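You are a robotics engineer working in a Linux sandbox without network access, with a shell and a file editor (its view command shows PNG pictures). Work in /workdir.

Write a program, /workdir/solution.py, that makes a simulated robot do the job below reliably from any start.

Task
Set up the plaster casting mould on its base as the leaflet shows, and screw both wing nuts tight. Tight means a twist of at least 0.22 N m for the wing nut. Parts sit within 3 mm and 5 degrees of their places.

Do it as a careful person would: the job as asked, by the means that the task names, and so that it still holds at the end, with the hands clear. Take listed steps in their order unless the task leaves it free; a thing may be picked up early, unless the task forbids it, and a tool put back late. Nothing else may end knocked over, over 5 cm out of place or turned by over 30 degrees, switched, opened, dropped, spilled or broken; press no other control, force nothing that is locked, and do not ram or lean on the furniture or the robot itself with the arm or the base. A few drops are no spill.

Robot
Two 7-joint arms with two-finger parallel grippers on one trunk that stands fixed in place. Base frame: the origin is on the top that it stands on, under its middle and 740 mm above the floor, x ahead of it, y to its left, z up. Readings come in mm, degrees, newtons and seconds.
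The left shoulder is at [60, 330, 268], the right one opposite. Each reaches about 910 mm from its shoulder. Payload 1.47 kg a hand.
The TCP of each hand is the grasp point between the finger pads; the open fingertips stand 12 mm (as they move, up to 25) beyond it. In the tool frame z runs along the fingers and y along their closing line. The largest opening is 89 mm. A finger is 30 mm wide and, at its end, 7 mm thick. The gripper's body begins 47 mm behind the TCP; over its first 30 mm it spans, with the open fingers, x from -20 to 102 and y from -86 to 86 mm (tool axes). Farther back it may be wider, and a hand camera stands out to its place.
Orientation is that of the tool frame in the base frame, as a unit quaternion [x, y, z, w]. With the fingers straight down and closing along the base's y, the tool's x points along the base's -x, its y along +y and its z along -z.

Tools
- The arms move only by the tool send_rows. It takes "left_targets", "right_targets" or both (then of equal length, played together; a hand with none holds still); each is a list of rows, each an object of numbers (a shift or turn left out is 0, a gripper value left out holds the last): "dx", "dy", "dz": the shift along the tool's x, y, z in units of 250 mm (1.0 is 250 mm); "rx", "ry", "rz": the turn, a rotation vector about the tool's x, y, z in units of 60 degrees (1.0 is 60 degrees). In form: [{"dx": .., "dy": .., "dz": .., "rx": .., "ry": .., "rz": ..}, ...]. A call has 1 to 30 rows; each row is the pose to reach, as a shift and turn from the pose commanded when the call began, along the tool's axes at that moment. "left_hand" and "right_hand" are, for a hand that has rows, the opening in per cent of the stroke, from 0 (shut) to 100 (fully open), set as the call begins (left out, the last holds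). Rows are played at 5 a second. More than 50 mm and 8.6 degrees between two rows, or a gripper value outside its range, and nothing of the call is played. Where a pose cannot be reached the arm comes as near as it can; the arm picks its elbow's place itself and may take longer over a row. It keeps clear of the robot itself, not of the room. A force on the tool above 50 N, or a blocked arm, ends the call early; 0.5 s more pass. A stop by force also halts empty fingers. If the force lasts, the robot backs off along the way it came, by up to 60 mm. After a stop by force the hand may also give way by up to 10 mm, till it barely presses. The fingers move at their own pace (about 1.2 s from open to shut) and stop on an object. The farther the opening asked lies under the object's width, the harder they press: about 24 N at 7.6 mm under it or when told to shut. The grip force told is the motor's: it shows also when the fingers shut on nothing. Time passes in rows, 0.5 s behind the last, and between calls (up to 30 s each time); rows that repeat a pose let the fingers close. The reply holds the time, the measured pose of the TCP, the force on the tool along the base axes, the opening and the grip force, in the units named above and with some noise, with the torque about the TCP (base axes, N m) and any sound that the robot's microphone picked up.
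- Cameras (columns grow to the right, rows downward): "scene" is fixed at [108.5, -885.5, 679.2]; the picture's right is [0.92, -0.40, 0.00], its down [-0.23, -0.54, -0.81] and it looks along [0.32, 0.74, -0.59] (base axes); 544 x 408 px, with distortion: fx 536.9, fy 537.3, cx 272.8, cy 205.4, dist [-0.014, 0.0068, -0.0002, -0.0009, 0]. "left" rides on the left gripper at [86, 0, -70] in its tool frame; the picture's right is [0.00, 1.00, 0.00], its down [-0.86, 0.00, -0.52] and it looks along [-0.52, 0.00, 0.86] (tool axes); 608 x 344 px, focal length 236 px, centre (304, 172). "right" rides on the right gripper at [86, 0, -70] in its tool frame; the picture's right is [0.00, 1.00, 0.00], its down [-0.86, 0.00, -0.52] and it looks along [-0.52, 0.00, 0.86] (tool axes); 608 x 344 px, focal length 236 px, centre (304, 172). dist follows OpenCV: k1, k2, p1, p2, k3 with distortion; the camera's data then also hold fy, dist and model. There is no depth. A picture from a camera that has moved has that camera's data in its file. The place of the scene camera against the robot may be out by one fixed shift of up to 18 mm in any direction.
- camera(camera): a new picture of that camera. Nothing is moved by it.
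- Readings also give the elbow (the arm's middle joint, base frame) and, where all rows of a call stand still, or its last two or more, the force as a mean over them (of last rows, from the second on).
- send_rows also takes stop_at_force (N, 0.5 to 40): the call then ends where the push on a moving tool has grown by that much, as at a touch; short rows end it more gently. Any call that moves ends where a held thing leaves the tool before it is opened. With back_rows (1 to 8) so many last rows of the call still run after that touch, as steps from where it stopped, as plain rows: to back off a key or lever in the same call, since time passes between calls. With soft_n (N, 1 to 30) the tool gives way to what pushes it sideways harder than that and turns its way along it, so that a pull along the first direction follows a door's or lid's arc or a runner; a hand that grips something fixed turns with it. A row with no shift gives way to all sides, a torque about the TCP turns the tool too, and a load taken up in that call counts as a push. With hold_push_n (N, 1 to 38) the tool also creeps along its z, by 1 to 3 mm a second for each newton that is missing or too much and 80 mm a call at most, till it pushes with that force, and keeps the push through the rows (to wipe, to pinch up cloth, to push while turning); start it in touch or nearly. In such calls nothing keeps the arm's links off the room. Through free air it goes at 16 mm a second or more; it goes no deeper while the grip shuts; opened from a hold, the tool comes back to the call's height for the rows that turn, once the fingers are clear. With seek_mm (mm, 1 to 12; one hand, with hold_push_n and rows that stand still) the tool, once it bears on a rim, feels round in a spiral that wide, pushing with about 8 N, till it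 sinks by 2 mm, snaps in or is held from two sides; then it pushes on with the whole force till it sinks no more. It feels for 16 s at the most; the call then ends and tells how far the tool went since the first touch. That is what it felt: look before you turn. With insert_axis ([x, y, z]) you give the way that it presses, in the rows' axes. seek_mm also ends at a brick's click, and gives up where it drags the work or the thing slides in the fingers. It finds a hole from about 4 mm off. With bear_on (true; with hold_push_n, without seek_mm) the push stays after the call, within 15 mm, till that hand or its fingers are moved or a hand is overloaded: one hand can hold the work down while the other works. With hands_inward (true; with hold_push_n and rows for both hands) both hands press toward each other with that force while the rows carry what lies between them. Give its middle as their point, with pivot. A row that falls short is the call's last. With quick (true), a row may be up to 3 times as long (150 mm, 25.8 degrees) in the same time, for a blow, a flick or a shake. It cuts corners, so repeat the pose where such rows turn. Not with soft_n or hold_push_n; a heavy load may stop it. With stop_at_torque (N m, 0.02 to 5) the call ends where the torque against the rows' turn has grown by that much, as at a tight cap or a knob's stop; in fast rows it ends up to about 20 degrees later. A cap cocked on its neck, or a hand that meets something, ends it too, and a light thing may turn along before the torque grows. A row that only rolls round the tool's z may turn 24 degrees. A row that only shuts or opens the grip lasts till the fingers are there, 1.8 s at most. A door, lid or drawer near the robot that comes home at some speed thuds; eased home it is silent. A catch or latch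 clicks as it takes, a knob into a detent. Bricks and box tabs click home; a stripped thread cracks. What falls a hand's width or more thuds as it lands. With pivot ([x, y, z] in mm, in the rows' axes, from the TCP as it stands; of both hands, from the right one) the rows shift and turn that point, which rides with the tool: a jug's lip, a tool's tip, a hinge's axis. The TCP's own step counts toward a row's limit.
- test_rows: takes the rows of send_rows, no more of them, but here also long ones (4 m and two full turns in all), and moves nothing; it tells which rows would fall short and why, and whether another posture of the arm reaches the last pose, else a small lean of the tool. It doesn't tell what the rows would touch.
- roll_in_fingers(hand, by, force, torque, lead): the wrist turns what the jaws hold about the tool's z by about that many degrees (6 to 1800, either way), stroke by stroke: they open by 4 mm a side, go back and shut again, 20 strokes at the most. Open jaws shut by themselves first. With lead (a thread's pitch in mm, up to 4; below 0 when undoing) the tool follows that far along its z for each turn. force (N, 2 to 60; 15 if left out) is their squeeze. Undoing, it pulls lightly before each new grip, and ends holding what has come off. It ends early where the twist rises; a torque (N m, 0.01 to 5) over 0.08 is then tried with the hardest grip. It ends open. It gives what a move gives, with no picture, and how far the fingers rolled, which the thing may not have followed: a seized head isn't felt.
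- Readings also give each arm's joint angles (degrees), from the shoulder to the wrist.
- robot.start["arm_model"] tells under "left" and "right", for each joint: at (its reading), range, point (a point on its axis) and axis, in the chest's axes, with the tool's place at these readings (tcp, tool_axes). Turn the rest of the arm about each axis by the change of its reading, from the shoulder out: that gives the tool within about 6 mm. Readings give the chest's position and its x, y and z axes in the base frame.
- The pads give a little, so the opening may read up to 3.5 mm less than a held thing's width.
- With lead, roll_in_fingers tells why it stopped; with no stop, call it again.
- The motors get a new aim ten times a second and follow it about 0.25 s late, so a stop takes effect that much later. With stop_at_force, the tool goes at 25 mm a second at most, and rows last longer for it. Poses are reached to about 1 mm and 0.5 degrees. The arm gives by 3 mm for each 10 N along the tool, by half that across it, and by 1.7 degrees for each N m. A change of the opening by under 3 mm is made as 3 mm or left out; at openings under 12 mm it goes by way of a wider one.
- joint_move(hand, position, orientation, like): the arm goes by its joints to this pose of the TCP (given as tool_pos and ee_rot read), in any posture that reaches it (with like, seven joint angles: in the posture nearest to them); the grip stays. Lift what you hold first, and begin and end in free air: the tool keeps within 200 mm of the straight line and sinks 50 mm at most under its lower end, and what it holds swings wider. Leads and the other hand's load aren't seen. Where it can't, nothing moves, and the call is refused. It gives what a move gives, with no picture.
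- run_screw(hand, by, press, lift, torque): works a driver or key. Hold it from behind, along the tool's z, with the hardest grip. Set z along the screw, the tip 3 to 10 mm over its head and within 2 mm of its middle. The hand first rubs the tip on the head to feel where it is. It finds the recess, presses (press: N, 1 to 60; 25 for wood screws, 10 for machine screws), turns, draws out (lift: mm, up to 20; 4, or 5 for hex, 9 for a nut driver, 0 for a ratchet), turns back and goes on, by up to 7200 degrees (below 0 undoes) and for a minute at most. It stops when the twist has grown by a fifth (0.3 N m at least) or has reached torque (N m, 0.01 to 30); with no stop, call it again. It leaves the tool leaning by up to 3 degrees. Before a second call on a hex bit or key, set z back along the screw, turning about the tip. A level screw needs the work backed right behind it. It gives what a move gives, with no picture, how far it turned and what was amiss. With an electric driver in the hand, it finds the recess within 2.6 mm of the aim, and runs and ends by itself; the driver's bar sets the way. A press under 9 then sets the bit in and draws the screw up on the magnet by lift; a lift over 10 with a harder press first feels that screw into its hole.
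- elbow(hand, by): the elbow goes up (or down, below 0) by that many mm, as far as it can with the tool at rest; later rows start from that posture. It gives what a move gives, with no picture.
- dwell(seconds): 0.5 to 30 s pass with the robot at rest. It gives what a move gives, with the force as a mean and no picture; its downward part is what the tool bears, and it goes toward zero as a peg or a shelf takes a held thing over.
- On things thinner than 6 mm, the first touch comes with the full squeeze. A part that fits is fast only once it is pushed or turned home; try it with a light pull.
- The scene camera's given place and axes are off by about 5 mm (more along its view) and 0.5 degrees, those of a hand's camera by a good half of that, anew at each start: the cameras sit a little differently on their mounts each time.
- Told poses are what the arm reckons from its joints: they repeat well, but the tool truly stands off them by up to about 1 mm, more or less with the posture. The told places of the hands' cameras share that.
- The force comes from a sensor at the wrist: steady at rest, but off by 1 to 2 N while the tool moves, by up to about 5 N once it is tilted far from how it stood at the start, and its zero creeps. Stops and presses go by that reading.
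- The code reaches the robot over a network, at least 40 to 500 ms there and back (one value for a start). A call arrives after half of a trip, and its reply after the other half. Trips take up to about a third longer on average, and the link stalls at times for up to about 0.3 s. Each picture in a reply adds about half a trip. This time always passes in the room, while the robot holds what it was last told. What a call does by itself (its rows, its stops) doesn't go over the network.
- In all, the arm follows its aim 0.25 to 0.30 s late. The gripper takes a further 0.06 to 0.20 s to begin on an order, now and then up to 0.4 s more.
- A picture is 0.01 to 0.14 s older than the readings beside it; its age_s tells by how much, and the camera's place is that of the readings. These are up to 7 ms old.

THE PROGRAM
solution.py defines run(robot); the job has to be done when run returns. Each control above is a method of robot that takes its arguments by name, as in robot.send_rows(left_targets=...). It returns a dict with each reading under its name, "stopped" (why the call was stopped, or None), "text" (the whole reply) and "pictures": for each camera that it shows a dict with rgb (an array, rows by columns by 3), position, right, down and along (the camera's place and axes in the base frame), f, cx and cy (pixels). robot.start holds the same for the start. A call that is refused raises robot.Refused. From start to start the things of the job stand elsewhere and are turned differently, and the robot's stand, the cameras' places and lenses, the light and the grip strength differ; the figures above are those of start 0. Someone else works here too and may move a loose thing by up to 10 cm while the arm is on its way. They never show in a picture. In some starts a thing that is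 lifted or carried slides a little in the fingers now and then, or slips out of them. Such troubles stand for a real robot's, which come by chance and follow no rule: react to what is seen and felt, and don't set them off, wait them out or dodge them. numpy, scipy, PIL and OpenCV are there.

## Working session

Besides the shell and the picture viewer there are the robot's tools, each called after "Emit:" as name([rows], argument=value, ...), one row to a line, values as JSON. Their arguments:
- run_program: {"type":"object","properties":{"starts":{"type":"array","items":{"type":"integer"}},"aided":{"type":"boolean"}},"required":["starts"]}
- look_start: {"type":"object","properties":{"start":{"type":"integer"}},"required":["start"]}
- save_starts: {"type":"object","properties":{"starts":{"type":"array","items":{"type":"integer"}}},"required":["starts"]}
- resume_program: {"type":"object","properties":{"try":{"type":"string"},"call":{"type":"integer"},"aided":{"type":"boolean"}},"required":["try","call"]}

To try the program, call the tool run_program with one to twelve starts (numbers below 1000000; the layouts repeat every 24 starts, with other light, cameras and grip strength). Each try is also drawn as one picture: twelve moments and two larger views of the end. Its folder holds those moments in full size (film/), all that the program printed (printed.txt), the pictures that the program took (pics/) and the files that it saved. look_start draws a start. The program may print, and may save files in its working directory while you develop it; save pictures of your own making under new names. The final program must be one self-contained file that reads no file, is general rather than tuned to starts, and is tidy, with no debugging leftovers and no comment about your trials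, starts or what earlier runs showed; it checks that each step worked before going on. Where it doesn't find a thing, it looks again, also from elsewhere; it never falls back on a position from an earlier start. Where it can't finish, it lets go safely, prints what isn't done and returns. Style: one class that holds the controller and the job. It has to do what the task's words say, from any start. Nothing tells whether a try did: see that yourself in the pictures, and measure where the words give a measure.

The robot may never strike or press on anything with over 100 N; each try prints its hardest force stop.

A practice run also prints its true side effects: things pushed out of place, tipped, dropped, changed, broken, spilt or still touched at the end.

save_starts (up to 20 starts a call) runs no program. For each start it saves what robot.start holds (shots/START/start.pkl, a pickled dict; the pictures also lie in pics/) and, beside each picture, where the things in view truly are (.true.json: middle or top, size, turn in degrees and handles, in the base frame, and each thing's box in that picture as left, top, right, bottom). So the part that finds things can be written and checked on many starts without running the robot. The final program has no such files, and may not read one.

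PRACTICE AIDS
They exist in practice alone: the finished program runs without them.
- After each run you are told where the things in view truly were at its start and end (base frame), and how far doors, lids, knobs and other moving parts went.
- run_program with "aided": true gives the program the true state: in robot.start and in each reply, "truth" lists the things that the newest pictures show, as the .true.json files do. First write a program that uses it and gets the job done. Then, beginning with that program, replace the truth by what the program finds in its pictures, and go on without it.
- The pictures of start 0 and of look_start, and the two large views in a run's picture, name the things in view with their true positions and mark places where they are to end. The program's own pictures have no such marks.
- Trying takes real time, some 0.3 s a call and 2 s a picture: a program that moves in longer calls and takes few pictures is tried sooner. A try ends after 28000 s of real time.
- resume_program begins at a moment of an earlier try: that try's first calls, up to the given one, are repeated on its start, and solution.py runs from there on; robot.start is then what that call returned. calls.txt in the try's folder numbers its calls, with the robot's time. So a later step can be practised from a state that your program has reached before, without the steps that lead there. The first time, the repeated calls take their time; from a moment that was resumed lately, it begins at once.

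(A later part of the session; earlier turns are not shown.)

```bash
cd /workdir; sed -n 900,1320p solution.py
```

```text
        if gap is not None:
            options[hand + "_hand"] = float(np.clip(100 * gap / FULL_GAP, 0, 100))
        start = self.aim[hand]
        self.reading = self.robot.send_rows(**rows_for(hand, steps), **options)
        self.parked.discard(hand)
        way = steps[-1:]
        if self.reading["stopped"]:
            way = np.linspace(np.vstack([0 * steps[0], steps[:-1]]), steps, 100).reshape(-1, 6)
        got = inverse(start) @ self.tool(hand)
        twists = Rotation.from_rotvec(way[:, 3:], degrees=True).inv() * Rotation.from_matrix(got[:3, :3])
        misses = np.hypot(length(way[:, :3] - got[:3, 3]), 2 * np.degrees(twists.magnitude()))
        followed = misses.min() < 4 and "hold_push_n" not in options
        self.aim[hand] = start @ nudge(way[misses.argmin()]) if followed else self.tool(hand)
        self.check_load()
        return not self.reading["stopped"] and misses.min() < 4

    def move(self, hand, goal, pace=30.0, **options):
        """Goes straight to the goal, by pace mm a row."""
        way = step_of(inverse(self.aim[hand]) @ goal)
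        count = int(np.clip(np.ceil(max(length(way[:3]) / pace, length(way[3:]) / 8)), 1, 30))
        return self.play(hand, np.linspace(way / count, way, count), **options)

    def feel(self, hand, goal, pace=30.0, force=6.0):
        """Goes to the goal or to the first touch; tells how far above the goal the hand ends."""
        self.move(hand, goal, pace, stop_at_force=force)
        return self.tool(hand)[2, 3] - goal[2, 3]

    def approach(self, hand, goal):
        if self.feel(hand, goal) > 3 or length(self.tool(hand)[:3, 3] - goal[:3, 3]) > 4:
            raise RuntimeError("something is in the hand's way")

    def set_gap(self, hand, gap):
        if abs(self.gap(hand) - gap) > 1.5:
            self.play(hand, [np.zeros(6)], gap=gap)

    def overhead(self, hand, tool):
        """The pose at travel height above the tool pose, moved outward where that would be close to the arm's shoulder."""
        outward = (tool[:3, 3] - self.arms[hand].points[0]) * (1, 1, 0)
        return shift(*unit(outward) * max(160 - length(outward), 0)) @ raised(tool)

    def rise(self, hand):
        aim, goal = self.aim[hand], self.overhead(hand, self.aim[hand])
        if aim[2, 3] < 120 and length((goal - aim)[:2, 3]) > 5:
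            self.move(hand, raised(aim, min(aim[2, 3] + 60, 150)))
        if aim[2, 3] < TRAVEL_HEIGHT - 10:
            self.move(hand, goal)

    def reaches(self, hand, *goals, anyhow=False):
        """Whether the arm can go straight from goal to goal or, with anyhow, reach the last in some posture."""
        text = self.robot.test_rows(**rows_for(hand, [step_of(inverse(self.aim[hand]) @ goal) for goal in goals]))["text"]
        return "fall short" not in text or anyhow and "another posture" in text

    def keeps_clear(self, hand, *stops):
        """Whether the hand and its load stay well off the leaflets while the joints go from one posture to the next."""
        stops = np.array([self.reading[hand + "_joint angles"], *stops])
        path = chain(self.arms[hand], np.linspace(stops[:-1], stops[1:], 16, axis=1).reshape(-1, 7))[2]
        movers = [(hand_shape(FULL_GAP), np.eye(4))]
        if self.load and self.load.hand == hand:
            movers.append((self.load.part.kind.shape, self.load.held))
        room = [min(clearance(shape, tool @ place, self.fixtures, 50) for shape, place in movers) for tool in path]
        return min(room) > min(room[0], room[-1], 40) - 3

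    def halfway(self, hand, angles):
        """A pose and its posture on the way to the angles, drawn in from the leaflets as far as need be."""
        middle = (angles + self.reading[hand + "_joint angles"]) / 2
        start = raised(chain(self.arms[hand], middle[None])[2][0], TRAVEL_HEIGHT + 50)
        for inward in range(0, 500, 50):
            pose = shift(-inward, 0, inward / 3) @ start
            middle = solve_joints(self.arms[hand], pose[None], middle[None])[0][0]
            if pose[0, 3] < 350 or self.keeps_clear(hand, middle, angles):
                break
        return pose, middle

    def swing(self, hand, goal, angles, halve=True):
        """Goes by the joints to the goal, through the free air above all things; in two halves if need be."""
        self.rise(hand)
        if not halve or self.keeps_clear(hand, angles):
            with suppress(self.robot.Refused):
                self.reading = self.robot.joint_move(
                    hand=hand, position=goal[:3, 3].tolist(), like=angles.tolist(),
                    orientation=Rotation.from_matrix(goal[:3, :3]).as_quat().tolist())
                self.parked.discard(hand)
                self.aim[hand] = self.tool(hand) if self.reading["stopped"] else goal
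                self.check_load()
                return not self.reading["stopped"]
        if not (halve and self.reaches(hand, goal, anyhow=True)):
            return False
        self.swing(hand, *self.halfway(hand, angles), False)
        return self.swing(hand, goal, angles, False)

    def park(self, hand):
        if hand not in self.parked and self.swing(hand, PARKING[hand], postures(self.arms[hand], PARKING[hand][None])[0][0]):
            self.parked.add(hand)

    def travel(self, hand, goal, angles):
        self.park(other_than(hand))
        arrived = self.swing(hand, goal, angles)
        self.tried[hand] += 0.3 * (not arrived)
        return arrived

    # ------------------------------------------------------------ looking

    def picture(self, hand):
        picture = self.robot.camera(camera=hand)["pictures"][hand]
        if hand not in self.bench:
            self.bench[hand] = bench_colour([picture, self.robot.start["pictures"][hand]])
        view = make_view(picture, self.bench[hand], self.camera[hand], self.misfit[hand], self.gap(hand))
        view.hand = hand
        return view

    def look_at(self, hand, point, yaw, distance, lean=20.0, changes=(0, 20, -20, 40, -40, 70, -70, 110, -110, 180)):
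        """A picture of the point, taken with the hand turned as nearly to the yaw as the arm allows."""
        sight = carry(self.camera[hand] @ turn(X, 8), distance * Z)
        tools = np.array([shift(*point) @ turn(Z, yaw + change) @ DOWN @ turn(Y, lean) @ shift(*-sight) for change in changes])
        angles, strain = postures(self.arms[hand], tools)
        for best in np.argsort(strain + np.abs(changes) / 10):
            room = min(clearance(hand_shape(FULL_GAP), tools[best], self.fixtures, 60) - 50,
                       clearance(hand_shape(FULL_GAP), tools[best], self.body[hand]))
            if np.isfinite(strain[best]) and room > 0 and self.travel(hand, tools[best], angles[best]):
                self.set_gap(hand, FULL_GAP)
                return [self.picture(hand)]
        return []

    def look_around(self, point, turned=0):
        """Pictures of the point from above and from as many sides as can be reached; a base nearby is located anew."""
        hand, point = HANDS[int(point[1] < 0)], (*point[:2], 20)
        views = self.look_at(hand, point, 180 + turned, 300)
        for yaw in range(turned + 60, turned + 420, 72):
            views += self.look_at(hand, point, yaw, 300, -10, (0, 15, -15, 30, -30))
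        if views and self.near_base(point):
            found, score = self.find(self.base, views, around(self.base.pose, 150))
            if score > FOOT.sure:
                self.update(self.base, nearest_variant(FOOT, found, self.base.pose))
        return views

    def near_base(self, point):
        return self.base.pose is not None and length(point[:2] - self.base.pose[:2, 3]) < 200

    def survey(self, turned=0):
        return [view for hand in HANDS for x, y, yaw in SURVEY[hand] for view in self.look_at(hand, (x, y, 0), yaw + turned, 400)]

    def obstacles(self, without=None):
        """The shapes and poses of all that is known to stand on the bench."""
        things = [thing for thing in [self.base, *self.parts] if thing.pose is not None]
        found = [(thing.kind.shape, thing.pose) for thing in things if thing is not without]
        return found + [(STUDS, thing.pose) for thing in things if thing is self.base] + self.fixtures

    def can_lie(self, part, pose):
        """Whether the part could lie there: on the bench or on something, and not inside anything."""
        kind, others = part.kind, [other for other in self.obstacles(part) if not (part.kind.bored and other[0] is STUDS)]
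        sunk = [(shape, shift(z=GROOVE_FLOOR - BASE_TOP) @ place if shape is BASE else place) for shape, place in others]
        bearers = [other for other in self.obstacles(part) if other[0] is not LEAFLET]
        bearers += [(PEGS, place) for shape, place in others if shape is BASE]
        lowest = carry(pose, kind.shape.corners)[:, 2].min()
        borne = lowest > -4 and (lowest < 8 or clearance(kind.shape, pose, bearers) < 3)
        return part is self.base or borne and clearance(kind.shape, pose, [*sunk, (POLE, np.eye(4))], 0, "core") > -1.5

    def fallen_poses(self, part, views, area, others):
        """Poses, tilted any way, that the part may have come to lie in."""
        kind = part.kind
        alike = [(other.kind.shape, other.pose) for other in self.parts
                 if other.kind.colour == kind.colour and other.pose is not None]
        seats = [pose for _, other, seat in self.undone() if other is kind for pose in variants(kind, self.base.pose @ seat)]
        seeds = sorted(seats, key=lambda pose: -judge(views, kind, [pose], others, 3)[0])[:2]
        seeds += [part.lost] if part.lost is not None and self.can_lie(part, part.lost) else []
        seeds += hunt(views, kind, area, others, alike)
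        return seeds[:2] + [locate_fallen(views, kind, pose, others) for pose in seeds]

    def find(self, part, views, area, fallen=False):
        """The pose in the area that the views bear out best for the part, and how well they do."""
        kind, others = part.kind, [*self.obstacles(part), (POLE, np.eye(4))]
        guesses = []
        for rest in kind.rests if part.pose is None or kind is WING_NUT else [part.pose]:
            poses = [pose for pose in propose(views, kind, rest, area, 2 + 3 * kind.count) if self.can_lie(part, pose)]
            guesses += sorted(poses, key=lambda pose: -judge(views, kind, [pose], others)[0])[:3]
        if part is self.base:
            guesses += [locate_roughly(views, kind, pose, others) for pose in (part.pose, part.lost) if pose is not None]
        poses = [locate_resting(views, kind, pose, others) for pose in [part.pose, *guesses] if pose is not None]
        if fallen:
            poses = [pose for pose in poses + self.fallen_poses(part, views, area, others) if self.can_lie(part, pose)]
        scores = np.array([judge(views, kind, [pose], others)[0] for pose in poses])
        if kind is WING_NUT and not fallen:
            scores -= [0.04 * (pose[2, 2] < -0.3) for pose in poses]  # it seldom comes to rest on its wings
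        elif kind is WING_NUT and part.lost is not None:
            # A nut is hard to tell from other small dark things, but those show in the overview as well.
            scores += [np.clip(0.32 - judge(self.overview, kind, [pose], others)[0],
                               0 if length((pose - part.lost)[:3, 3]) < 30 else -1, 0.21) for pose in poses]
        if part.pose is not None:
            trust = 0.22 + 0.1 * min(self.tried["missed", id(part)], 2)  # a view that has missed it before may do so again
            scores[0] = max(scores[0] + 0.06, min(scores[0] + trust, kind.sure + 0.01))
        return (poses[scores.argmax()], scores.max()) if poses else (None, 0.0)

    def update(self, part, pose):
        part.pose, part.lost = pose, None
        for other in self.parts:
            if other.seat is not None:
                other.pose = self.base.pose @ other.seat

    def lose(self, part, pose=None):
        part.pose, part.seat, part.lost = None, None, part.pose if pose is None else pose

    def follow(self, part, views):
        """Finds the part again in the newest view; where it is not to be seen there, it is lost."""
        kind, before, others = part.kind, part.pose, self.obstacles(part)
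        found, score = self.find(part, views[-1:], around(before, 150))
        if score < kind.sure:
            self.tried["missed", id(part)] += 1
            self.lose(part)
            raise RuntimeError(f"the {kind.name} is not where it was")
        found = nearest_variant(kind, found, before)
        spread = (0.4, 0.4, 0.1, 0.05, 0.05, 0.3) if part is self.base else leeway(kind, before)
        kept = refine(views, kind, before, level_frame(kind, before), spread, others)[0]
        better = judge(views[-1:], kind, [found], others)[0] - judge(views[-1:], kind, [kept], others)[0]
        moved = better > (0.04 if apart(kind.shape, found, before) < 20 else 0.17)
        self.update(part, as_it_faces(views, kind, found if moved else kept, others))

    def search(self, part):
        """Looks for a lost part from all sides, where it was last or else where a survey suggests; gives the last views."""
        fallen, turned, guess = part is not self.base, 25 * self.tried["searches"], part.lost
        self.tried["searches"] += 1
        for surveyed in (False, True):
            if surveyed:
                guess = self.find(part, self.survey(turned), WORK_AREA, fallen)[0]
            views = [] if guess is None else self.look_around(guess[:3, 3], turned)
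            pose, score = self.find(part, views, around(guess, 170), fallen) if views else (None, 0.0)
            if score > part.kind.sure - min(turned / 1200, 0.08):
                pose = as_it_faces(views, part.kind, pose, self.obstacles(part))
                self.update(part, pose if fallen or part.lost is None else nearest_variant(part.kind, pose, part.lost))
                return views
        raise RuntimeError(f"the {part.kind.name} is not to be seen")

    def inspect(self, views):
        """Counts as lost each mould, board and clamp that the views don't show in its seat; tells whether all are there."""
        seated = [part for part in self.parts if part.seat is not None and part.kind is not WING_NUT and views]
        play = nudge(grid(span(2, 1), span(2, 1), [0], [0], [0], [0]))
        scores = [judge(views, part.kind, [part.pose, *part.pose @ play], self.obstacles(part)).max() for part in seated]
        for part, score in zip(seated, scores):
            if score < 0.8 * part.kind.sure:
                self.lose(part)
        return all(part.seat is not None for part in seated)

    def adjust(self, hand, views, misfit, base=None):
        self.misfit[hand] = calibrate(views, misfit, (4, 3, 2, 2, 1.5, 1.5, 1.5), base)
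        for view in views:
            view.pose = view.told @ self.misfit[hand]

    def take_stock(self):
        """Finds all things, and learns from the fingers and the base how each hand's camera truly sits."""
        self.overview = self.survey()
        views = {hand: [view for view in self.overview if view.hand == hand] for hand in HANDS}
        for hand in HANDS:
            self.adjust(hand, views[hand], rough_misfit(views[hand]))
        self.fixtures = [(LEAFLET, pose) for pose in find_leaflets(self.overview)]
        self.spot(self.base)
        if self.base.pose is None:
            self.search(self.base)
        for hand in HANDS[::-1]:
            for yaw in (90, 180, 270):
                views[hand] += self.look_at(hand, carry(self.base.pose, 10 * Z), heading(self.base.pose) + yaw, 250, 10)
            self.adjust(hand, views[hand], self.misfit[hand], self.base)
        for part in self.parts:
            self.spot(part)
        for part in self.parts:
            if part.pose is None:
                with suppress(RuntimeError):
                    self.search(part)
        self.fixtures += [(RACK, raised(part.pose, 0)) for part in self.parts
                          if part.kind in (LONG, END) and part.pose is not None]

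    def spot(self, part):
        part.pose = None
        pose, score = self.find(part, self.overview, WORK_AREA)
        part.pose = pose if score > part.kind.sure else None

    # ------------------------------------------------------------ planning

    def ease(self, hand, tools, gaps, without, sweep=0):
        """For each tool pose: the posture above it, the best of its gaps, and a cost that is infinite if it is out."""
        tools = np.array(tools)
        stages = [tools @ turn(Z, degrees) for degrees in range(sweep, -1, -40)]
        angles, costs = postures(self.arms[hand], *stages, np.array([self.overhead(hand, tool) for tool in tools]))
        others, best_gaps = self.obstacles(without), [choice[-1] for choice in gaps]
        points, _, overheads = chain(self.arms[hand], angles)
        wrists = points[:, 4] + (tools - overheads)[:, :3, 3]
        for number in np.flatnonzero(np.isfinite(costs)):
            room = min(clearance(FOREARM, shift(*wrists[number]), others),
                       *(clearance(hand_shape(gaps[number][-1]), stage[number], self.body[hand]) for stage in stages))
            costs[number] += 3 - room / 10 if room > 0 else np.inf
            tightness = []
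            for rank, gap in enumerate(gaps[number]):
                room = clearance(hand_shape(gap), tools[number], others + self.body[hand], 12)
                tightness.append(rank + 24 / (room + 2) if room > 0.5 and off_bench(tools[number], gap) else np.inf)
                if room >= 8:
                    break
            best_gaps[number] = gaps[number][np.argmin(tightness)]
            costs[number] += min(tightness)
        return angles, best_gaps, costs

    def takes(self, part, sources, grips):
        """All ways to take the part up from one of the source poses, the easiest first."""
        found = []
        for hand in HANDS:
            ways = [Record(part=part, hand=hand, grip=grip, source=number, name=(hand, grip.name, *source[:2, 3] // 50))
                    for number, source in enumerate(sources) for grip in grips if off_bench(source @ grip.pose, grip.width + 7)]
            ways = [way for way in ways if self.tried[way.name] < 5]
            eased = self.ease(hand, [sources[way.source] @ way.grip.pose for way in ways],
                              [[way.grip.width + more for more in (22, 13, 7)] for way in ways], part) if ways else ()
            for way, way.angles, way.gap, cost in zip(ways, *eased):
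                way.cost = cost + way.grip.cost + (hand in self.parked) + 3 * self.tried[way.name] + 2 * self.tried[hand]
            found += ways
        return sorted((way for way in found if np.isfinite(way.cost)), key=lambda way: way.cost)

    def put_costs(self, part, hand, grip, goals, sweep=0):
        tools = [shift(z=part.kind.slack) @ goal @ grip.pose for goal in goals]
        return self.ease(hand, tools, [[grip.width + 4]] * len(goals), part, sweep)[2]

    def ways(self, part, sources, goals, grips, sweep=0, margin=0.0):
        """The ways to carry the part from a source pose to a goal pose that are within the margin of the easiest."""
        grips = [grip for grip in grips if off_bench(shift(z=part.kind.slack) @ goals[0] @ grip.pose, grip.width + 4)]
        found, put_costs = [], {}
        for way in self.takes(part, sources, grips):
            if found and way.cost + 2 > found[0].cost + margin:
                break
            key = way.hand, id(way.grip)
            if key not in put_costs:
                put_costs[key] = self.put_costs(part, way.hand, way.grip, goals, sweep).min()
            if np.isfinite(put_costs[key]):
                way.cost += put_costs[key]
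                found = sorted([*found, way], key=lambda way: way.cost)
        return [way for way in found if way.cost <= found[0].cost + margin]

    def free_spots(self, part, count=8):
        """Upright poses for the part on the bare bench, clear of all things and within reach of both hands if possible."""
        shape, corner, size = part.kind.shape, np.array([60, -500]), np.array([240, 440])
        bare = np.uint8(plan_map(self.overview, "bench", 0, corner, size) > 0.7)
        room = cv2.distanceTransform(np.pad(cv2.medianBlur(bare, 5), 1), cv2.DIST_L2, 5)[1:-1, 1:-1] * MAP_CELL
        places = grid(*map(np.arange, room.shape))[:, ::-1] * MAP_CELL + corner
        merit = np.where(room.ravel() > 25, np.minimum(room.ravel(), shape.radius + 40) - length(places - (330, 0)) / 12, -np.inf)
        spots = []
        while len(spots) < 8 * count and np.isfinite(merit.max()):
            place = places[merit.argmax()]
            merit[length(places - place) < 45] = -np.inf
            for yaw in range(0, 360, 45):
                spot = shift(*place) @ turn(Z, yaw)
                cells = (carry(spot, shape.points)[None, :, :2] - corner) / MAP_CELL
                if sample(room, cells).min() > 12 and clearance(shape, spot, self.obstacles(part)) > 15:
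                    spots.append(spot)
        return spots

    def meetings(self, way, lays):
        """The ways for the other hand to take the part over in mid-air and lay it upright, the easiest first."""
        part, giver, taker = way.part, way.hand, other_than(way.hand)
        grips = [grip for grip in part.kind.grips
                 if clearance(hand_shape(grip.width + 22), grip.pose, [(hand_shape(way.grip.width + 16), way.grip.pose)]) > 12]
        side, found = Y if giver == "left" else -Y, []
        for grip in sorted(grips, key=lambda grip: grip.cost)[:6]:
            poses = [shift(*lays[0][:2, 3], TRAVEL_HEIGHT + 20) @ nudge(np.r_[0, 0, 0, vector]) @ shift(*-part.kind.shape.middle)
                     for vector in Rotation.random(400, 0).as_rotvec(degrees=True)]
            poses = [pose for pose in poses if min(-(pose @ way.grip.pose)[:3, 2] @ side, (pose @ grip.pose)[:3, 2] @ side) > 0.3]
            if poses:
                angles, _, costs = zip(*(
                    self.ease(hand, np.array(poses) @ hold.pose @ back, [[hold.width + 22]] * len(poses), part)
                    for hand, hold in ((giver, way.grip), (taker, grip)) for back in (np.eye(4), BACKED_OFF)))
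                puts = self.put_costs(part, taker, grip, lays)
                costs = sum(costs) + grip.cost + puts.min()
                found += [Record(pose=pose, grip=grip, giving=giving, taking=taking, lay=lays[puts.argmin()], cost=cost)
                          for pose, giving, taking, cost in zip(poses, angles[0], angles[-1], costs) if np.isfinite(cost)]
        return sorted(found, key=lambda meeting: meeting.cost)

    # ------------------------------------------------------------ taking and putting

    def reach_for(self, way):
        """Shuts the fingers on the part that way, unless it turns out to be elsewhere; tells whether it did."""
        hand, part, grip = way.hand, way.part, way.grip

        def target(height=None):
            tool = unrolled(part.kind, part.pose) @ grip.pose
            back = Z - tool[2, 1] * tool[:3, 1]
            return tool if height is None else shift(*back * (height - tool[2, 3]) / back[2]) @ tool

        self.tried[way.name] += 0.3
        self.rise(hand)
        self.set_gap(hand, way.gap)
        views, planned = [], target()
        hover = max(carry(part.pose, part.kind.shape.corners)[:, 2].max() + 45, planned[2, 3] + 20)
        if not (self.travel(hand, self.overhead(hand, planned), way.angles) and self.reaches(hand, target(hover), planned)):
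            self.tried[way.name] += 3
            return False
        for height in (TRAVEL_HEIGHT, hover):
            if views:
                self.approach(hand, target(height))
            views.append(self.picture(hand))
            self.follow(part, views)
            if apart(FINGER_ENDS, target(), planned) > 15:
                return False
        self.tried[way.name] += 1
        self.approach(hand, target(self.aim[hand][2, 3]))
        if self.feel(hand, target(), 3.0, 5.0) < 2.0:
            self.set_gap(hand, 0)
            if grip_holds(grip, self.gap(hand)):
                return True
            self.set_gap(hand, way.gap)
        self.lose(part)
        raise RuntimeError(f"the grip on the {part.kind.name} failed")

    def take(self, way):
        if self.reach_for(way):
            source = unrolled(way.part.kind, way.part.pose)
            slid = (inverse(self.tool(way.hand)) @ source @ way.grip.pose)[:3, 3] * (1, 0, 1)
            self.load = Record(hand=way.hand, part=way.part, grip=way.grip, source=source,
                               held=shift(*slid) @ inverse(way.grip.pose))
            self.rise(way.hand)
        return self.load is not None

    def check_load(self):
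        load = self.load
        if load and not grip_holds(load.grip, self.gap(load.hand)):
            self.reading = self.robot.dwell(seconds=1.5)
            if self.gap(load.hand) > 1.5:
                load.grip = Record(pose=load.grip.pose, width=self.gap(load.hand) + 1)
                raise RuntimeError(f"the {load.part.kind.name} has twisted in the fingers")
```

```bash
cd /workdir; sed -n 1320,1739p solution.py
```

```text
                raise RuntimeError(f"the {load.part.kind.name} has twisted in the fingers")
            self.load = None
            self.lose(load.part, self.tool(load.hand) @ load.held)
            raise RuntimeError(f"the {load.part.kind.name} slipped out of the fingers")

    def look_at_load(self):
        """Takes a picture and finds in it how the load now sits between the fingers."""
        load = self.load
        view = self.picture(load.hand)
        load.part.pose = locate_held(view, load.part.kind, view.tool @ load.held, load.grip.width)
        view.slid = apart(FINGER_ENDS, view.tool, load.part.pose @ inverse(load.held)) > 6
        load.held = inverse(view.tool) @ load.part.pose
        view.blockers.append((load.part.kind.shape, load.part.pose))
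        return view

    def carry_to(self, goals, sweep=0):
        """Brings the load over the goal that is easiest to reach; tells which that is."""
        load = self.load
        tools = [shift(z=load.part.kind.slack) @ goal @ inverse(load.held) for goal in goals]
        angles, _, costs = self.ease(load.hand, tools, [[load.grip.width + 4]] * len(goals), load.part, sweep)
        for best in np.argsort(costs)[:np.isfinite(costs).sum()]:
            tool = tools[best]
            if self.travel(load.hand, self.overhead(load.hand, tool), angles[best]) and self.reaches(load.hand, tool):
                return best
        raise RuntimeError(f"the {load.part.kind.name} can't be brought to its place")

    def let_go(self, load):
        """Opens the fingers as far as there is room for them, up to a little more than is needed."""
        self.load = None
        roomy = clearance(hand_shape(load.grip.width + 14), self.tool(load.hand), self.obstacles(load.part)) > 1
        self.set_gap(load.hand, load.grip.width + (14 if roomy else 5))

    def lay(self, pose, tool):
        """Lowers the hand toward the tool pose till the load rests, in about that pose, and lets go of it."""
        load, self.load = self.load, None
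        self.feel(load.hand, shift(z=-4) @ tool, 1.5, 3.0)
        self.let_go(load)
        load.part.pose = pose
        self.rise(load.hand)

    def set_down(self, goals):
        """Puts the load down in one of the goal poses; chooses anew if it slides in the fingers."""
        load = self.load
        for _ in range(4):
            goal = goals[self.carry_to(goals)]
            for height in (60, 25):
                if self.look_at_load().slid:
                    break
                self.approach(load.hand, shift(z=height) @ goal @ inverse(load.held))
            else:
                return self.lay(goal, goal @ inverse(load.held))
        raise RuntimeError(f"the {load.part.kind.name} keeps sliding in the fingers")

    def put_back(self):
        """Takes the load back the way it came, however it now sits in the fingers."""
        hand, tool = self.load.hand, self.load.source @ self.load.grip.pose
        overhead = self.overhead(hand, tool)
        if not self.travel(hand, overhead, postures(self.arms[hand], tool[None], overhead[None])[0][0]):
            tool = raised(self.aim[hand], tool[2, 3])
        for height in (80, 25):
            self.feel(hand, shift(z=height) @ tool)
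        self.lay(self.load.source, tool)

    def hand_over(self, meetings):
        """Passes the load to the other hand."""
        load, giver, taker = self.load, self.load.hand, other_than(self.load.hand)
        for meeting in meetings[:5]:
            grip = meeting.grip
            if not self.travel(giver, meeting.pose @ inverse(load.held), meeting.giving):
                continue
            self.set_gap(taker, grip.width + 22)
            if not self.swing(taker, meeting.pose @ grip.pose @ BACKED_OFF, meeting.taking):
                continue
            self.look_at_load()
            for back in (35, 0):
                self.approach(taker, load.part.pose @ grip.pose @ shift(z=-back))
            self.set_gap(taker, 0)
            if grip_holds(grip, self.gap(taker)):
                self.load = Record(hand=taker, part=load.part, grip=grip, source=meeting.lay, held=inverse(grip.pose))
                self.withdraw(giver, load.grip.width + 16)
                return
            self.withdraw(taker, grip.width + 22)
        raise RuntimeError(f"the {load.part.kind.name} can't be passed to the other hand")

    def withdraw(self, hand, gap):
        self.set_gap(hand, gap)
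        self.move(hand, self.aim[hand] @ BACKED_OFF)
        self.park(hand)

    def relay(self, part, goals=(), sweep=0):
        """Lays the part upright on a free spot, where a grip is to be had that brings it to its goals.

        A lying nut is let go leaning, so that it tips onto its hub; other parts are turned over between the hands."""
        kind, source, spots = part.kind, unrolled(part.kind, part.pose), self.free_spots(part)
        self.tried[id(part)] += 1
        later = [(other.kind.shape, other.pose) for other in self.parts
                 if other.seat is not None and other.kind.stage > kind.stage]
        if clearance(kind.shape, shift(z=12) @ source, later) < -2:
            raise RuntimeError(f"the {kind.name} is out of its place, and other parts hold it down")
        if goals and spots:
            onward = self.ways(part, spots, goals, [grip for grip in kind.grips if grip.cost < 4], sweep, 6)
            spots = [spots[number] for number in sorted({way.source for way in onward})] or spots
        if not spots:
            raise RuntimeError(f"there is no room for the {kind.name}")
        grips = odd_grips(kind, source) + (kind.grips if source[2, 2] > 0.7 else [])
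        rests = ((NUT_LEANING, 0), (NUT_LYING, 14)) if lying_nut(kind, source) else ((np.eye(4), 0),)
        plans = [(way.cost + detour, way, rest) for rest, detour in rests
                 for way in self.ways(part, [source], [spot @ rest for spot in spots], grips)[:1]]
        cost, way, rest = min(plans, key=lambda plan: plan[0], default=(np.inf, None, np.eye(4)))
        meetings = []
        if cost > 22 and kind is not WING_NUT:
            for giving in self.takes(part, [source], grips)[:12]:
                meetings = self.meetings(giving, spots)
                if meetings:
                    way = giving
                    break
        if way is None:
            self.lose(part)
            raise RuntimeError(f"no grip on the {kind.name} is within reach")
        if self.take(way):
            if meetings:
                self.hand_over(meetings)
            self.set_down([spot @ rest for spot in spots])
            if rest is NUT_LEANING:
                part.pose = part.pose @ inverse(rest) @ shift(y=6)

    def fetch(self, kind, seat, sweep=0):
        """Takes up a loose part of that kind, with a grip that can bring it to the seat."""
        loose = [part for part in self.parts if part.kind is kind and part.seat is None]
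        if all(part.pose is None for part in loose):
            self.search(loose[0])
        loose = [part for part in loose if part.pose is not None]
        for _ in range(16):
            goals = variants(kind, self.base.pose @ seat)
            ways = [way for part in loose if part.pose[2, 2] > 0.7
                    for way in self.ways(part, [part.pose], goals, kind.grips, sweep)]
            if not ways:
                self.relay(min(loose, key=lambda part: self.tried[id(part)]), goals, sweep)
            elif self.take(min(ways, key=lambda way: way.cost)):
                return
        raise RuntimeError(f"no grip brings the {kind.name} to its place")

    def press_home(self, above, wide):
        """Lowers the load to above(0), keeping wide at first; tells how far above its seat it ends."""
        hand, kind = self.load.hand, self.load.part.kind

        def short():
            return self.tool(hand)[2, 3] - above(0)[2, 3]

        def push():
            self.feel(hand, shift(z=-short() - 4) @ self.aim[hand], 2.0, 12.0)

        if not wide or self.feel(hand, above(8, wide), 2.0, 5.0) < 2:
            if wide:
                self.move(hand, above(8))
            self.feel(hand, above(-1.5), 2.0, 5.0)
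        down = (-self.aim[hand][2, :3]).tolist()
        if kind.bored:
            for seeking in ({}, {"seek_mm": 4.0}):
                if short() > kind.entry - 5:
                    self.play(hand, [np.zeros(6)] * 4, hold_push_n=5.0, insert_axis=down, **seeking)
            if kind.slack < short() < kind.entry - 5:
                push()
        elif kind.shape is not MOULD and short() < kind.entry - 8:
            push()
            if short() > 1:
                wiggle = np.c_[WIGGLE @ self.base.pose[:3, :3].T @ self.aim[hand][:3, :3], 0 * WIGGLE]
                self.play(hand, wiggle, hold_push_n=4.0, insert_axis=down)
                push()
        return short()

    def insert(self, seat, sweep=0):
        """Lowers the load into its seat on the base, feeling around where it doesn't go in at once; tells its seat."""
        load, kind = self.load, self.load.part.kind
        outward, slack = unit(seat[:3, 3] * (1, 1, 0)), kind.slack

        def above(height, out=0.0, peck=(0, 0)):
            return self.base.pose @ shift(*np.r_[peck, height] + out * outward) @ seat @ inverse(load.held)

        def watch():
            views[1:] = [self.look_at_load()]
            before = self.base.pose
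            self.follow(self.base, views)
            return apart(BASE, self.base.pose, before) < 12 and not views[-1].slid

        for _ in range(4):
            seat, views = variants(kind, seat)[self.carry_to(variants(kind, self.base.pose @ seat), sweep)], []
            if not watch():
                continue
            self.approach(load.hand, above(kind.hover))
            for peck in kind.pecks:
                if not watch():
                    break
                self.approach(load.hand, above(kind.entry + 3, kind.wide, peck))
                short = self.press_home(partial(above, peck=peck), kind.wide * outward.any())
                if short <= slack:
                    if kind.shape is MOULD:
                        self.move(load.hand, shift(*1.5 * self.base.pose[:3, :3] @ outward) @ self.aim[load.hand])
                    return seat
                if kind is LONG and short < 8:
                    slack = min(slack + 1.5, 7)  # it may have slid in the fingers unseen, and be home already
                self.move(load.hand, shift(z=kind.hover - short) @ self.aim[load.hand])
                views.clear()
                if kind.shape is MOULD and 2.5 < short - kind.entry < 9:
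                    # It met the pegs too early, so it hangs lower in the fingers than it seemed to.
                    load.held = shift(*(kind.entry - short) * self.aim[load.hand][2, :3]) @ load.held
                    break
            else:
                break
        raise RuntimeError(f"the {kind.name} doesn't go into its place")

    def stand_back(self, hand):
        """Draws the hand up from the base and sees where that now is; gives the views."""
        self.move(hand, shift(z=55) @ self.aim[hand])
        views = [self.picture(hand)]
        self.follow(self.base, views)
        return views

    def confirm(self, hand, part, seat):
        """Makes sure that the part just let go is in its seat."""
        part.pose = self.base.pose @ seat
        kind, views = part.kind, self.stand_back(hand)
        wanted, free = self.base.pose @ seat, 0.1 if kind.bored else 1.0
        ranges = span(6, 1) * free, span(3, 1) * free, np.arange(0, 9, 2), [0], [0], [0]
        pose, sharp = locate(views, kind, wanted, level_frame(kind, wanted), ranges, (3 * free, 3 * free, 2, 0.5, 1, 1),
                             self.obstacles(part))
        off = carry(pose, kind.shape.corners) - carry(wanted, kind.shape.corners)
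        if sharp < 0.2 or length(off * (0.5, 0.5, 1)).max() > (4.5 if kind in (LONG, END) else 3.5):
            self.lose(part, wanted)
            raise RuntimeError(f"the {kind.name} doesn't seem to sit in its place")
        part.seat, part.pose = seat, wanted

    def place(self, kind, seat):
        self.fetch(kind, seat)
        load = self.load
        seat = self.insert(seat)
        self.let_go(load)
        self.confirm(load.hand, load.part, seat)

    # ------------------------------------------------------------ the wing nuts

    def twist(self, hand):
        """The torque that the hand feels about the upright, as a mean of several readings."""
        readings = []
        for seconds in (1.0, 0.5, 0.5, 0.5):
            self.reading = self.robot.dwell(seconds=seconds)
            readings.append(self.reading[hand + "_wrist_torque"][2])
        return np.mean(readings)

    def roll(self, hand, degrees, pace=22.5, sink=0.0, **options):
        count = int(np.ceil(abs(degrees) / pace))
        return self.play(hand, np.linspace(0, [0, 0, sink, 0, 0, degrees], count + 1)[1:], **options)

    def roll_back(self, hand, goal):
        """Opens the fingers past the wings and goes half a turn back, to the goal."""
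        self.set_gap(hand, PAST_WINGS)
        way = step_of(inverse(self.aim[hand]) @ goal)
        way[3:] = 0, 0, wrap(heading(self.aim[hand]) - heading(goal) + 180) - 180
        self.play(hand, np.linspace(0, way, 10)[1:])
        if length((self.aim[hand] - self.tool(hand))[:3, 3]) > 1:
            self.aim[hand] = self.tool(hand)
        self.move(hand, goal)

    def run_down(self, hand, start):
        """Turns the nut on in strokes of half a turn, and by small steps once it resists.

        Gives its highest twist if it got tight after enough turns to have come down onto its clamp, and else None."""
        strokes, wary, twists, progress = 0, 0, [0.0, 0.0], [-np.inf] * 5
        idle = self.reading[hand + "_wrist_torque"][2]
        for _ in range(90):
            turned = wrap(heading(start) - heading(self.tool(hand)) - 90) + 90
            if turned > 175:
                strokes, turned = strokes + 1, turned - 180
                self.tried["half turns"] += 1
                self.roll_back(hand, shift(z=max(2.5 - strokes * PITCH / 2, 0)) @ start @ turn(Z, turned))
                idle = self.reading[hand + "_wrist_torque"][2]
                self.set_gap(hand, 0)
            progress.append(180 * strokes + turned)
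            if not 12 < self.gap(hand) < 24 or strokes > 30 or progress[-1] < progress[-6] + 3:
                break
            if wary:
                twists.append(self.twist(hand) - idle)
                if twists[-1] > TIGHT_ONCE or np.mean(twists[-3:]) > TIGHT_THRICE:
                    return max(twists) if self.tried["half turns"] * PITCH / 2 > 0.7 * (THREAD_TOP - CLAMP_TOP) else None
                wary -= twists[-1] < 0.1
                self.roll(hand, np.clip((TIGHT_ONCE - twists[-1]) * 40, 3, 8), 4)
            elif strokes in (0, 1, 16, 17):
                wary = 7 * (not self.roll(hand, 180 - turned, 12, hold_push_n=4.0, stop_at_torque=0.12))
            else:
                wary = 7 * (not self.roll(hand, 180 - turned, sink=PITCH / 2, stop_at_torque=0.12))
        return None

    def regrip(self, nut):
        """Grips a nut that is on its stud already, with room to turn it; tells with which hand."""
        for way in self.takes(nut, [nut.pose], WING_NUT.grips):
            angles, _, costs = self.ease(way.hand, [nut.pose @ way.grip.pose], [[way.gap]], nut, SWEEP)
            way.angles = angles[0]
            if np.isfinite(costs[0]) and self.reach_for(way):
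                return way.hand
        raise RuntimeError("the wing nut on the stud is out of reach")

    def screw(self, kind, seat):
        nut = self.loose_at(kind, seat)
        if nut:
            hand = self.regrip(nut)
        else:
            self.fetch(kind, seat, SWEEP)
            hand, nut = self.load.hand, self.load.part
            self.insert(seat, SWEEP)
            nut.pose, self.load = self.tool(hand) @ self.load.held, None
            self.update(self.base, shift(*(nut.pose - self.base.pose @ seat)[:2, 3]) @ self.base.pose)
        stud = shift(*nut.pose[:2, 3], CLAMP_TOP)
        start = stud @ shift(z=2.5) @ turn(Z, heading(self.aim[hand]) + 180) @ kind.grips[0].pose
        if length(self.aim[hand][:2, 2]) > 0.04:
            self.set_gap(hand, 26)
            self.move(hand, shift(z=3) @ start)
            self.set_gap(hand, 0)
        twist = self.run_down(hand, start)
        self.set_gap(hand, PAST_WINGS)
        if twist is None:
            self.lose(nut, stud)
            raise RuntimeError("the wing nut doesn't get tight")
        print(f"A wing nut is tight, at {twist:.2f} N m.")
        nut.seat = raised(seat, CLAMP_TOP) @ turn(Z, heading(self.tool(hand)) + WING_LAG - heading(self.base.pose))
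        self.stand_back(hand)

    # ------------------------------------------------------------ the job

    def leaflet_steps(self):
        """What goes where on the base, in the leaflet's order."""
        near = -np.sign(self.base.pose[0, 1])
        ends = [turn(Z, yaw) for yaw in (0, 180)]
        return [(self.place, BLUE, shift(0, -PEG_Y * near, BASE_TOP)), (self.place, PINK, shift(0, PEG_Y * near, BASE_TOP)),
                *[(self.place, LONG, shift(0, y, GROOVE_FLOOR)) for y in (0, GROOVE_Y, -GROOVE_Y)],
                *[(self.place, END, end @ shift(-NOTCH_X, 0, BASE_TOP) @ turn(Z, 90)) for end in ends],
                *[(self.place, BLOCK, end @ shift(-STUD_X, 0, BASE_TOP)) for end in ends],
                *[(self.screw, WING_NUT, end @ shift(-STUD_X, 0, THREAD_TOP)) for end in ends]]

    def undone(self):
        return [(action, kind, seat) for action, kind, seat in self.steps if not any(
            part.kind is kind and part.seat is not None and length((part.seat - seat)[:2, 3]) < 5 for part in self.parts)]

    def loose_at(self, kind, seat):
        """The part of that kind, if any, that has got to the seat without being counted as set there."""
        wanted = self.base.pose @ seat
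        for part in self.parts:
            if part.kind is kind and part.seat is None and part.pose is not None:
                if kind is WING_NUT and part.pose[2, 2] > 0.9 and length((part.pose - wanted)[:3, 3] * (1, 1, 0.3)) < 4:
                    return part
                if apart(kind.shape, nearest_variant(kind, part.pose, wanted), wanted) < 3:
                    return part
        return None

    def tidy_up(self):
        """Empties the hands, finds what is lost, and counts as set what turns out to be in its seat."""
        for hand in HANDS:
            self.rise(hand)
        if self.load:
            self.put_back()
            if self.base.pose is not None:
                self.inspect(self.look_around(self.base.pose[:3, 3]))
        for part in [self.base, *self.parts]:
            if part.lost is not None:
                views = self.search(part)
                if self.near_base(part.pose[:3, 3]) and not self.inspect(views):
                    raise RuntimeError("a part has been knocked out of its place")
        for _, kind, seat in self.undone():
            part = self.loose_at(kind, seat)
            if part and kind is not WING_NUT:
                part.seat = nearest_variant(kind, seat, inverse(self.base.pose) @ part.pose)
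        self.clear_base()

    def clear_base(self):
        """Takes off the base what has no place where it lies and, until a nut is on, what belongs to later steps."""
        undone = self.undone()
        started = [self.loose_at(kind, seat) for _, kind, seat in undone]
        if undone and not any(started) and sum(kind is WING_NUT for _, kind, _ in undone) == WING_NUT.count:
            for part in self.parts:
                if part.kind.stage > undone[0][1].stage:
                    part.seat = None
        loose = [part for part in self.parts if part.seat is None and part.pose is not None and id(part) not in map(id, started)]
        for part in sorted(loose, key=lambda part: -carry(part.pose, part.kind.shape.middle)[2]):
            while clearance(WORK_SPACE, self.base.pose, [(part.kind.shape, part.pose)]) < 0 and self.tried[id(part)] < 8:
                self.relay(part)

    def work_on(self):
        """Does the steps that are left, in their order, and looks the whole over."""
        if not self.steps:
            self.take_stock()
            self.steps = self.leaflet_steps()
        self.tidy_up()
        for action, kind, seat in self.undone():
            action(kind, seat)
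            self.tried.clear()
        if not self.inspect(self.look_around(self.base.pose[:3, 3])):
            raise RuntimeError("a part is out of its place")

    def leave(self):
        """Puts back what a hand still holds, and takes both hands clear."""
        for _ in range(3):
            with suppress(RuntimeError):
                if self.load:
                    self.put_back()
        for hand in HANDS:
            self.park(hand)

    def do_job(self):
        for _ in range(MOST_SETBACKS):
            try:
                self.work_on()
                break
            except (RuntimeError, ValueError, self.robot.Refused) as setback:
                print("Setback:", setback)
        self.leave()
        missing = [kind.name for _, kind, _ in self.undone()] if self.steps else ["all parts"]
        print("Not set or not tight: " + ", ".join(missing) if missing else "The mould is set up and both wing nuts are tight.")


def run(robot):
    MouldSetter(robot).do_job()
```

```bash
cd /workdir; sed -n '425,530p' runs/068_start542/calls.txt | awk '{printf "%s:%s:%s ", $1,$2,$4}'; echo; ls runs/068_start542/pics | grep png | tail -40 | tr '\n' ' '; cat mont.py
```

```text
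425:859.1:camera 426:860.5:joint_move 427:860.6:camera 428:882.5:joint_move 429:882.6:camera 430:885.7:joint_move 431:885.8:camera 432:887.2:joint_move 433:887.3:camera 434:888.9:joint_move 435:888.9:camera 436:889.1:test_rows 437:907.8:joint_move 438:907.9:camera 439:909.5:joint_move 440:909.6:camera 441:911.2:joint_move 442:911.2:camera 443:926.6:send_rows 444:931.3:joint_move 445:931.3:test_rows 446:931.4:camera 447:940.1:send_rows 448:940.2:camera 449:942.9:send_rows 450:945.6:send_rows 451:947.0:send_rows 452:948.2:send_rows 453:949.8:send_rows 454:952.1:joint_move 455:952.2:test_rows 456:952.2:camera 457:957.9:send_rows 458:958.0:camera 459:960.1:send_rows 460:964.4:send_rows 461:965.6:send_rows 462:967.6:send_rows 463:971.4:send_rows 464:974.2:joint_move 465:974.2:test_rows 466:974.2:camera 467:979.6:send_rows 468:982.6:joint_move 469:984.7:joint_move 470:984.7:test_rows 471:984.8:camera 472:993.0:send_rows 473:993.0:camera 474:995.6:send_rows 475:998.8:send_rows 476:1000.2:send_rows 477:1002.3:send_rows 478:1007.8:joint_move 479:1007.8:test_rows 480:1007.9:camera 481:1013.7:send_rows 482:1013.8:camera 483:1016.2:send_rows 484:1020.7:send_rows 485:1021.9:send_rows 486:1023.8:send_rows 487:1025.3:send_rows 488:1028.0:joint_move 489:1028.1:test_rows 490:1028.1:camera 491:1034.0:joint_move 492:1034.1:test_rows 493:1034.1:camera 494:1042.1:send_rows 495:1042.1:camera 496:1044.7:send_rows 497:1047.9:send_rows 498:1049.2:send_rows 499:1051.2:send_rows 500:1052.7:joint_move 501:1052.7:test_rows 502:1052.7:camera 503:1058.4:send_rows 504:1058.4:camera 505:1061.6:send_rows 506:1063.7:send_rows 507:1067.2:send_rows 508:1069.0:send_rows 509:1071.4:send_rows 510:1072.2:send_rows 511:1073.6:send_rows 512:1075.2:dwell 513:1076.2:dwell 514:1077.2:dwell 515:1078.3:dwell 516:1079.3:send_rows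 517:1080.8:dwell 518:1081.9:dwell 519:1082.9:dwell 520:1084.0:dwell 521:1085.0:send_rows 522:1086.5:dwell 523:1087.6:dwell 524:1088.6:dwell 525:1089.7:dwell 526:1090.6:send_rows 527:1092.2:dwell 528:1093.2:dwell 529:1094.3:dwell 530:1095.3:dwell 
297_right.png 299_right.png 308_right.png 310_right.png 317_right.png 320_right.png 421_right.png 436_right.png 469_right.png 471_right.png 473_right.png 475_right.png 477_right.png 479_right.png 481_right.png 483_right.png 488_right.png 490_right.png 492_right.png 496_right.png 498_right.png 506_right.png 509_right.png 517_right.png 522_left.png 524_left.png 531_left.png 534_left.png 542_left.png 545_left.png 547_left.png 554_left.png 556_left.png 689_left.png 695_right.png 697_right.png 699_right.png 701_right.png 703_right.png 705_right.png import sys,cv2,numpy as np
def mont(files,out,cols=3,scale=1.0,rot=False):
    ims=[cv2.imread(f) for f in files]
    if rot: ims=[cv2.rotate(i,cv2.ROTATE_180) for i in ims]
    ims=[cv2.resize(i,None,fx=scale,fy=scale,interpolation=cv2.INTER_CUBIC) for i in ims]
    h=max(i.shape[0] for i in ims); w=max(i.shape[1] for i in ims)
    rows=(len(ims)+cols-1)//cols
    M=np.zeros((rows*h,cols*w,3),np.uint8)
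    for k,i in enumerate(ims):
        i=i.copy(); cv2.putText(i,files[k][-32:],(4,14),0,0.45,(0,255,255),1)
        M[k//cols*h:k//cols*h+i.shape[0],k%cols*w:k%cols*w+i.shape[1]]=i
    cv2.imwrite(out,M)
if __name__=='__main__':
    mont(sys.argv[4:],sys.argv[1],int(sys.argv[2]),float(sys.argv[3]))
```

```bash
cd /workdir; P=runs/068_start542/pics; python mont.py /tmp/m542.png 3 0.9 $P/421_right.png $P/436_right.png $P/469_right.png $P/471_right.png $P/473_right.png $P/475_right.png $P/477_right.png $P/479_right.png $P/481_right.png $P/483_right.png $P/488_right.png $P/490_right.png; sed -n '385,426p' runs/068_start542/calls.txt | awk '{printf "%s:%s:%s ", $1,$2,$4}'
```

```text
385:763.9:joint_move 386:763.9:test_rows 387:767.3:send_rows 388:771.1:joint_move 389:771.2:test_rows 390:771.2:camera 391:779.9:send_rows 392:781.5:send_rows 393:782.9:send_rows 394:787.0:send_rows 395:790.6:joint_move 396:790.7:test_rows 397:794.6:send_rows 398:795.6:joint_move 399:795.7:test_rows 400:799.9:send_rows 401:803.5:joint_move 402:803.5:test_rows 403:807.3:send_rows 404:810.7:joint_move 405:810.8:test_rows 406:814.5:send_rows 407:821.2:joint_move 408:821.2:test_rows 409:824.9:send_rows 410:831.8:joint_move 411:831.9:test_rows 412:835.2:send_rows 413:838.7:joint_move 414:838.8:test_rows 415:841.8:joint_move 416:841.9:test_rows 417:848.3:joint_move 418:848.3:test_rows 419:852.3:joint_move 420:853.9:send_rows 421:853.9:camera 422:857.3:joint_move 423:857.4:camera 424:859.0:joint_move 425:859.1:camera 426:860.5:joint_move 
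```

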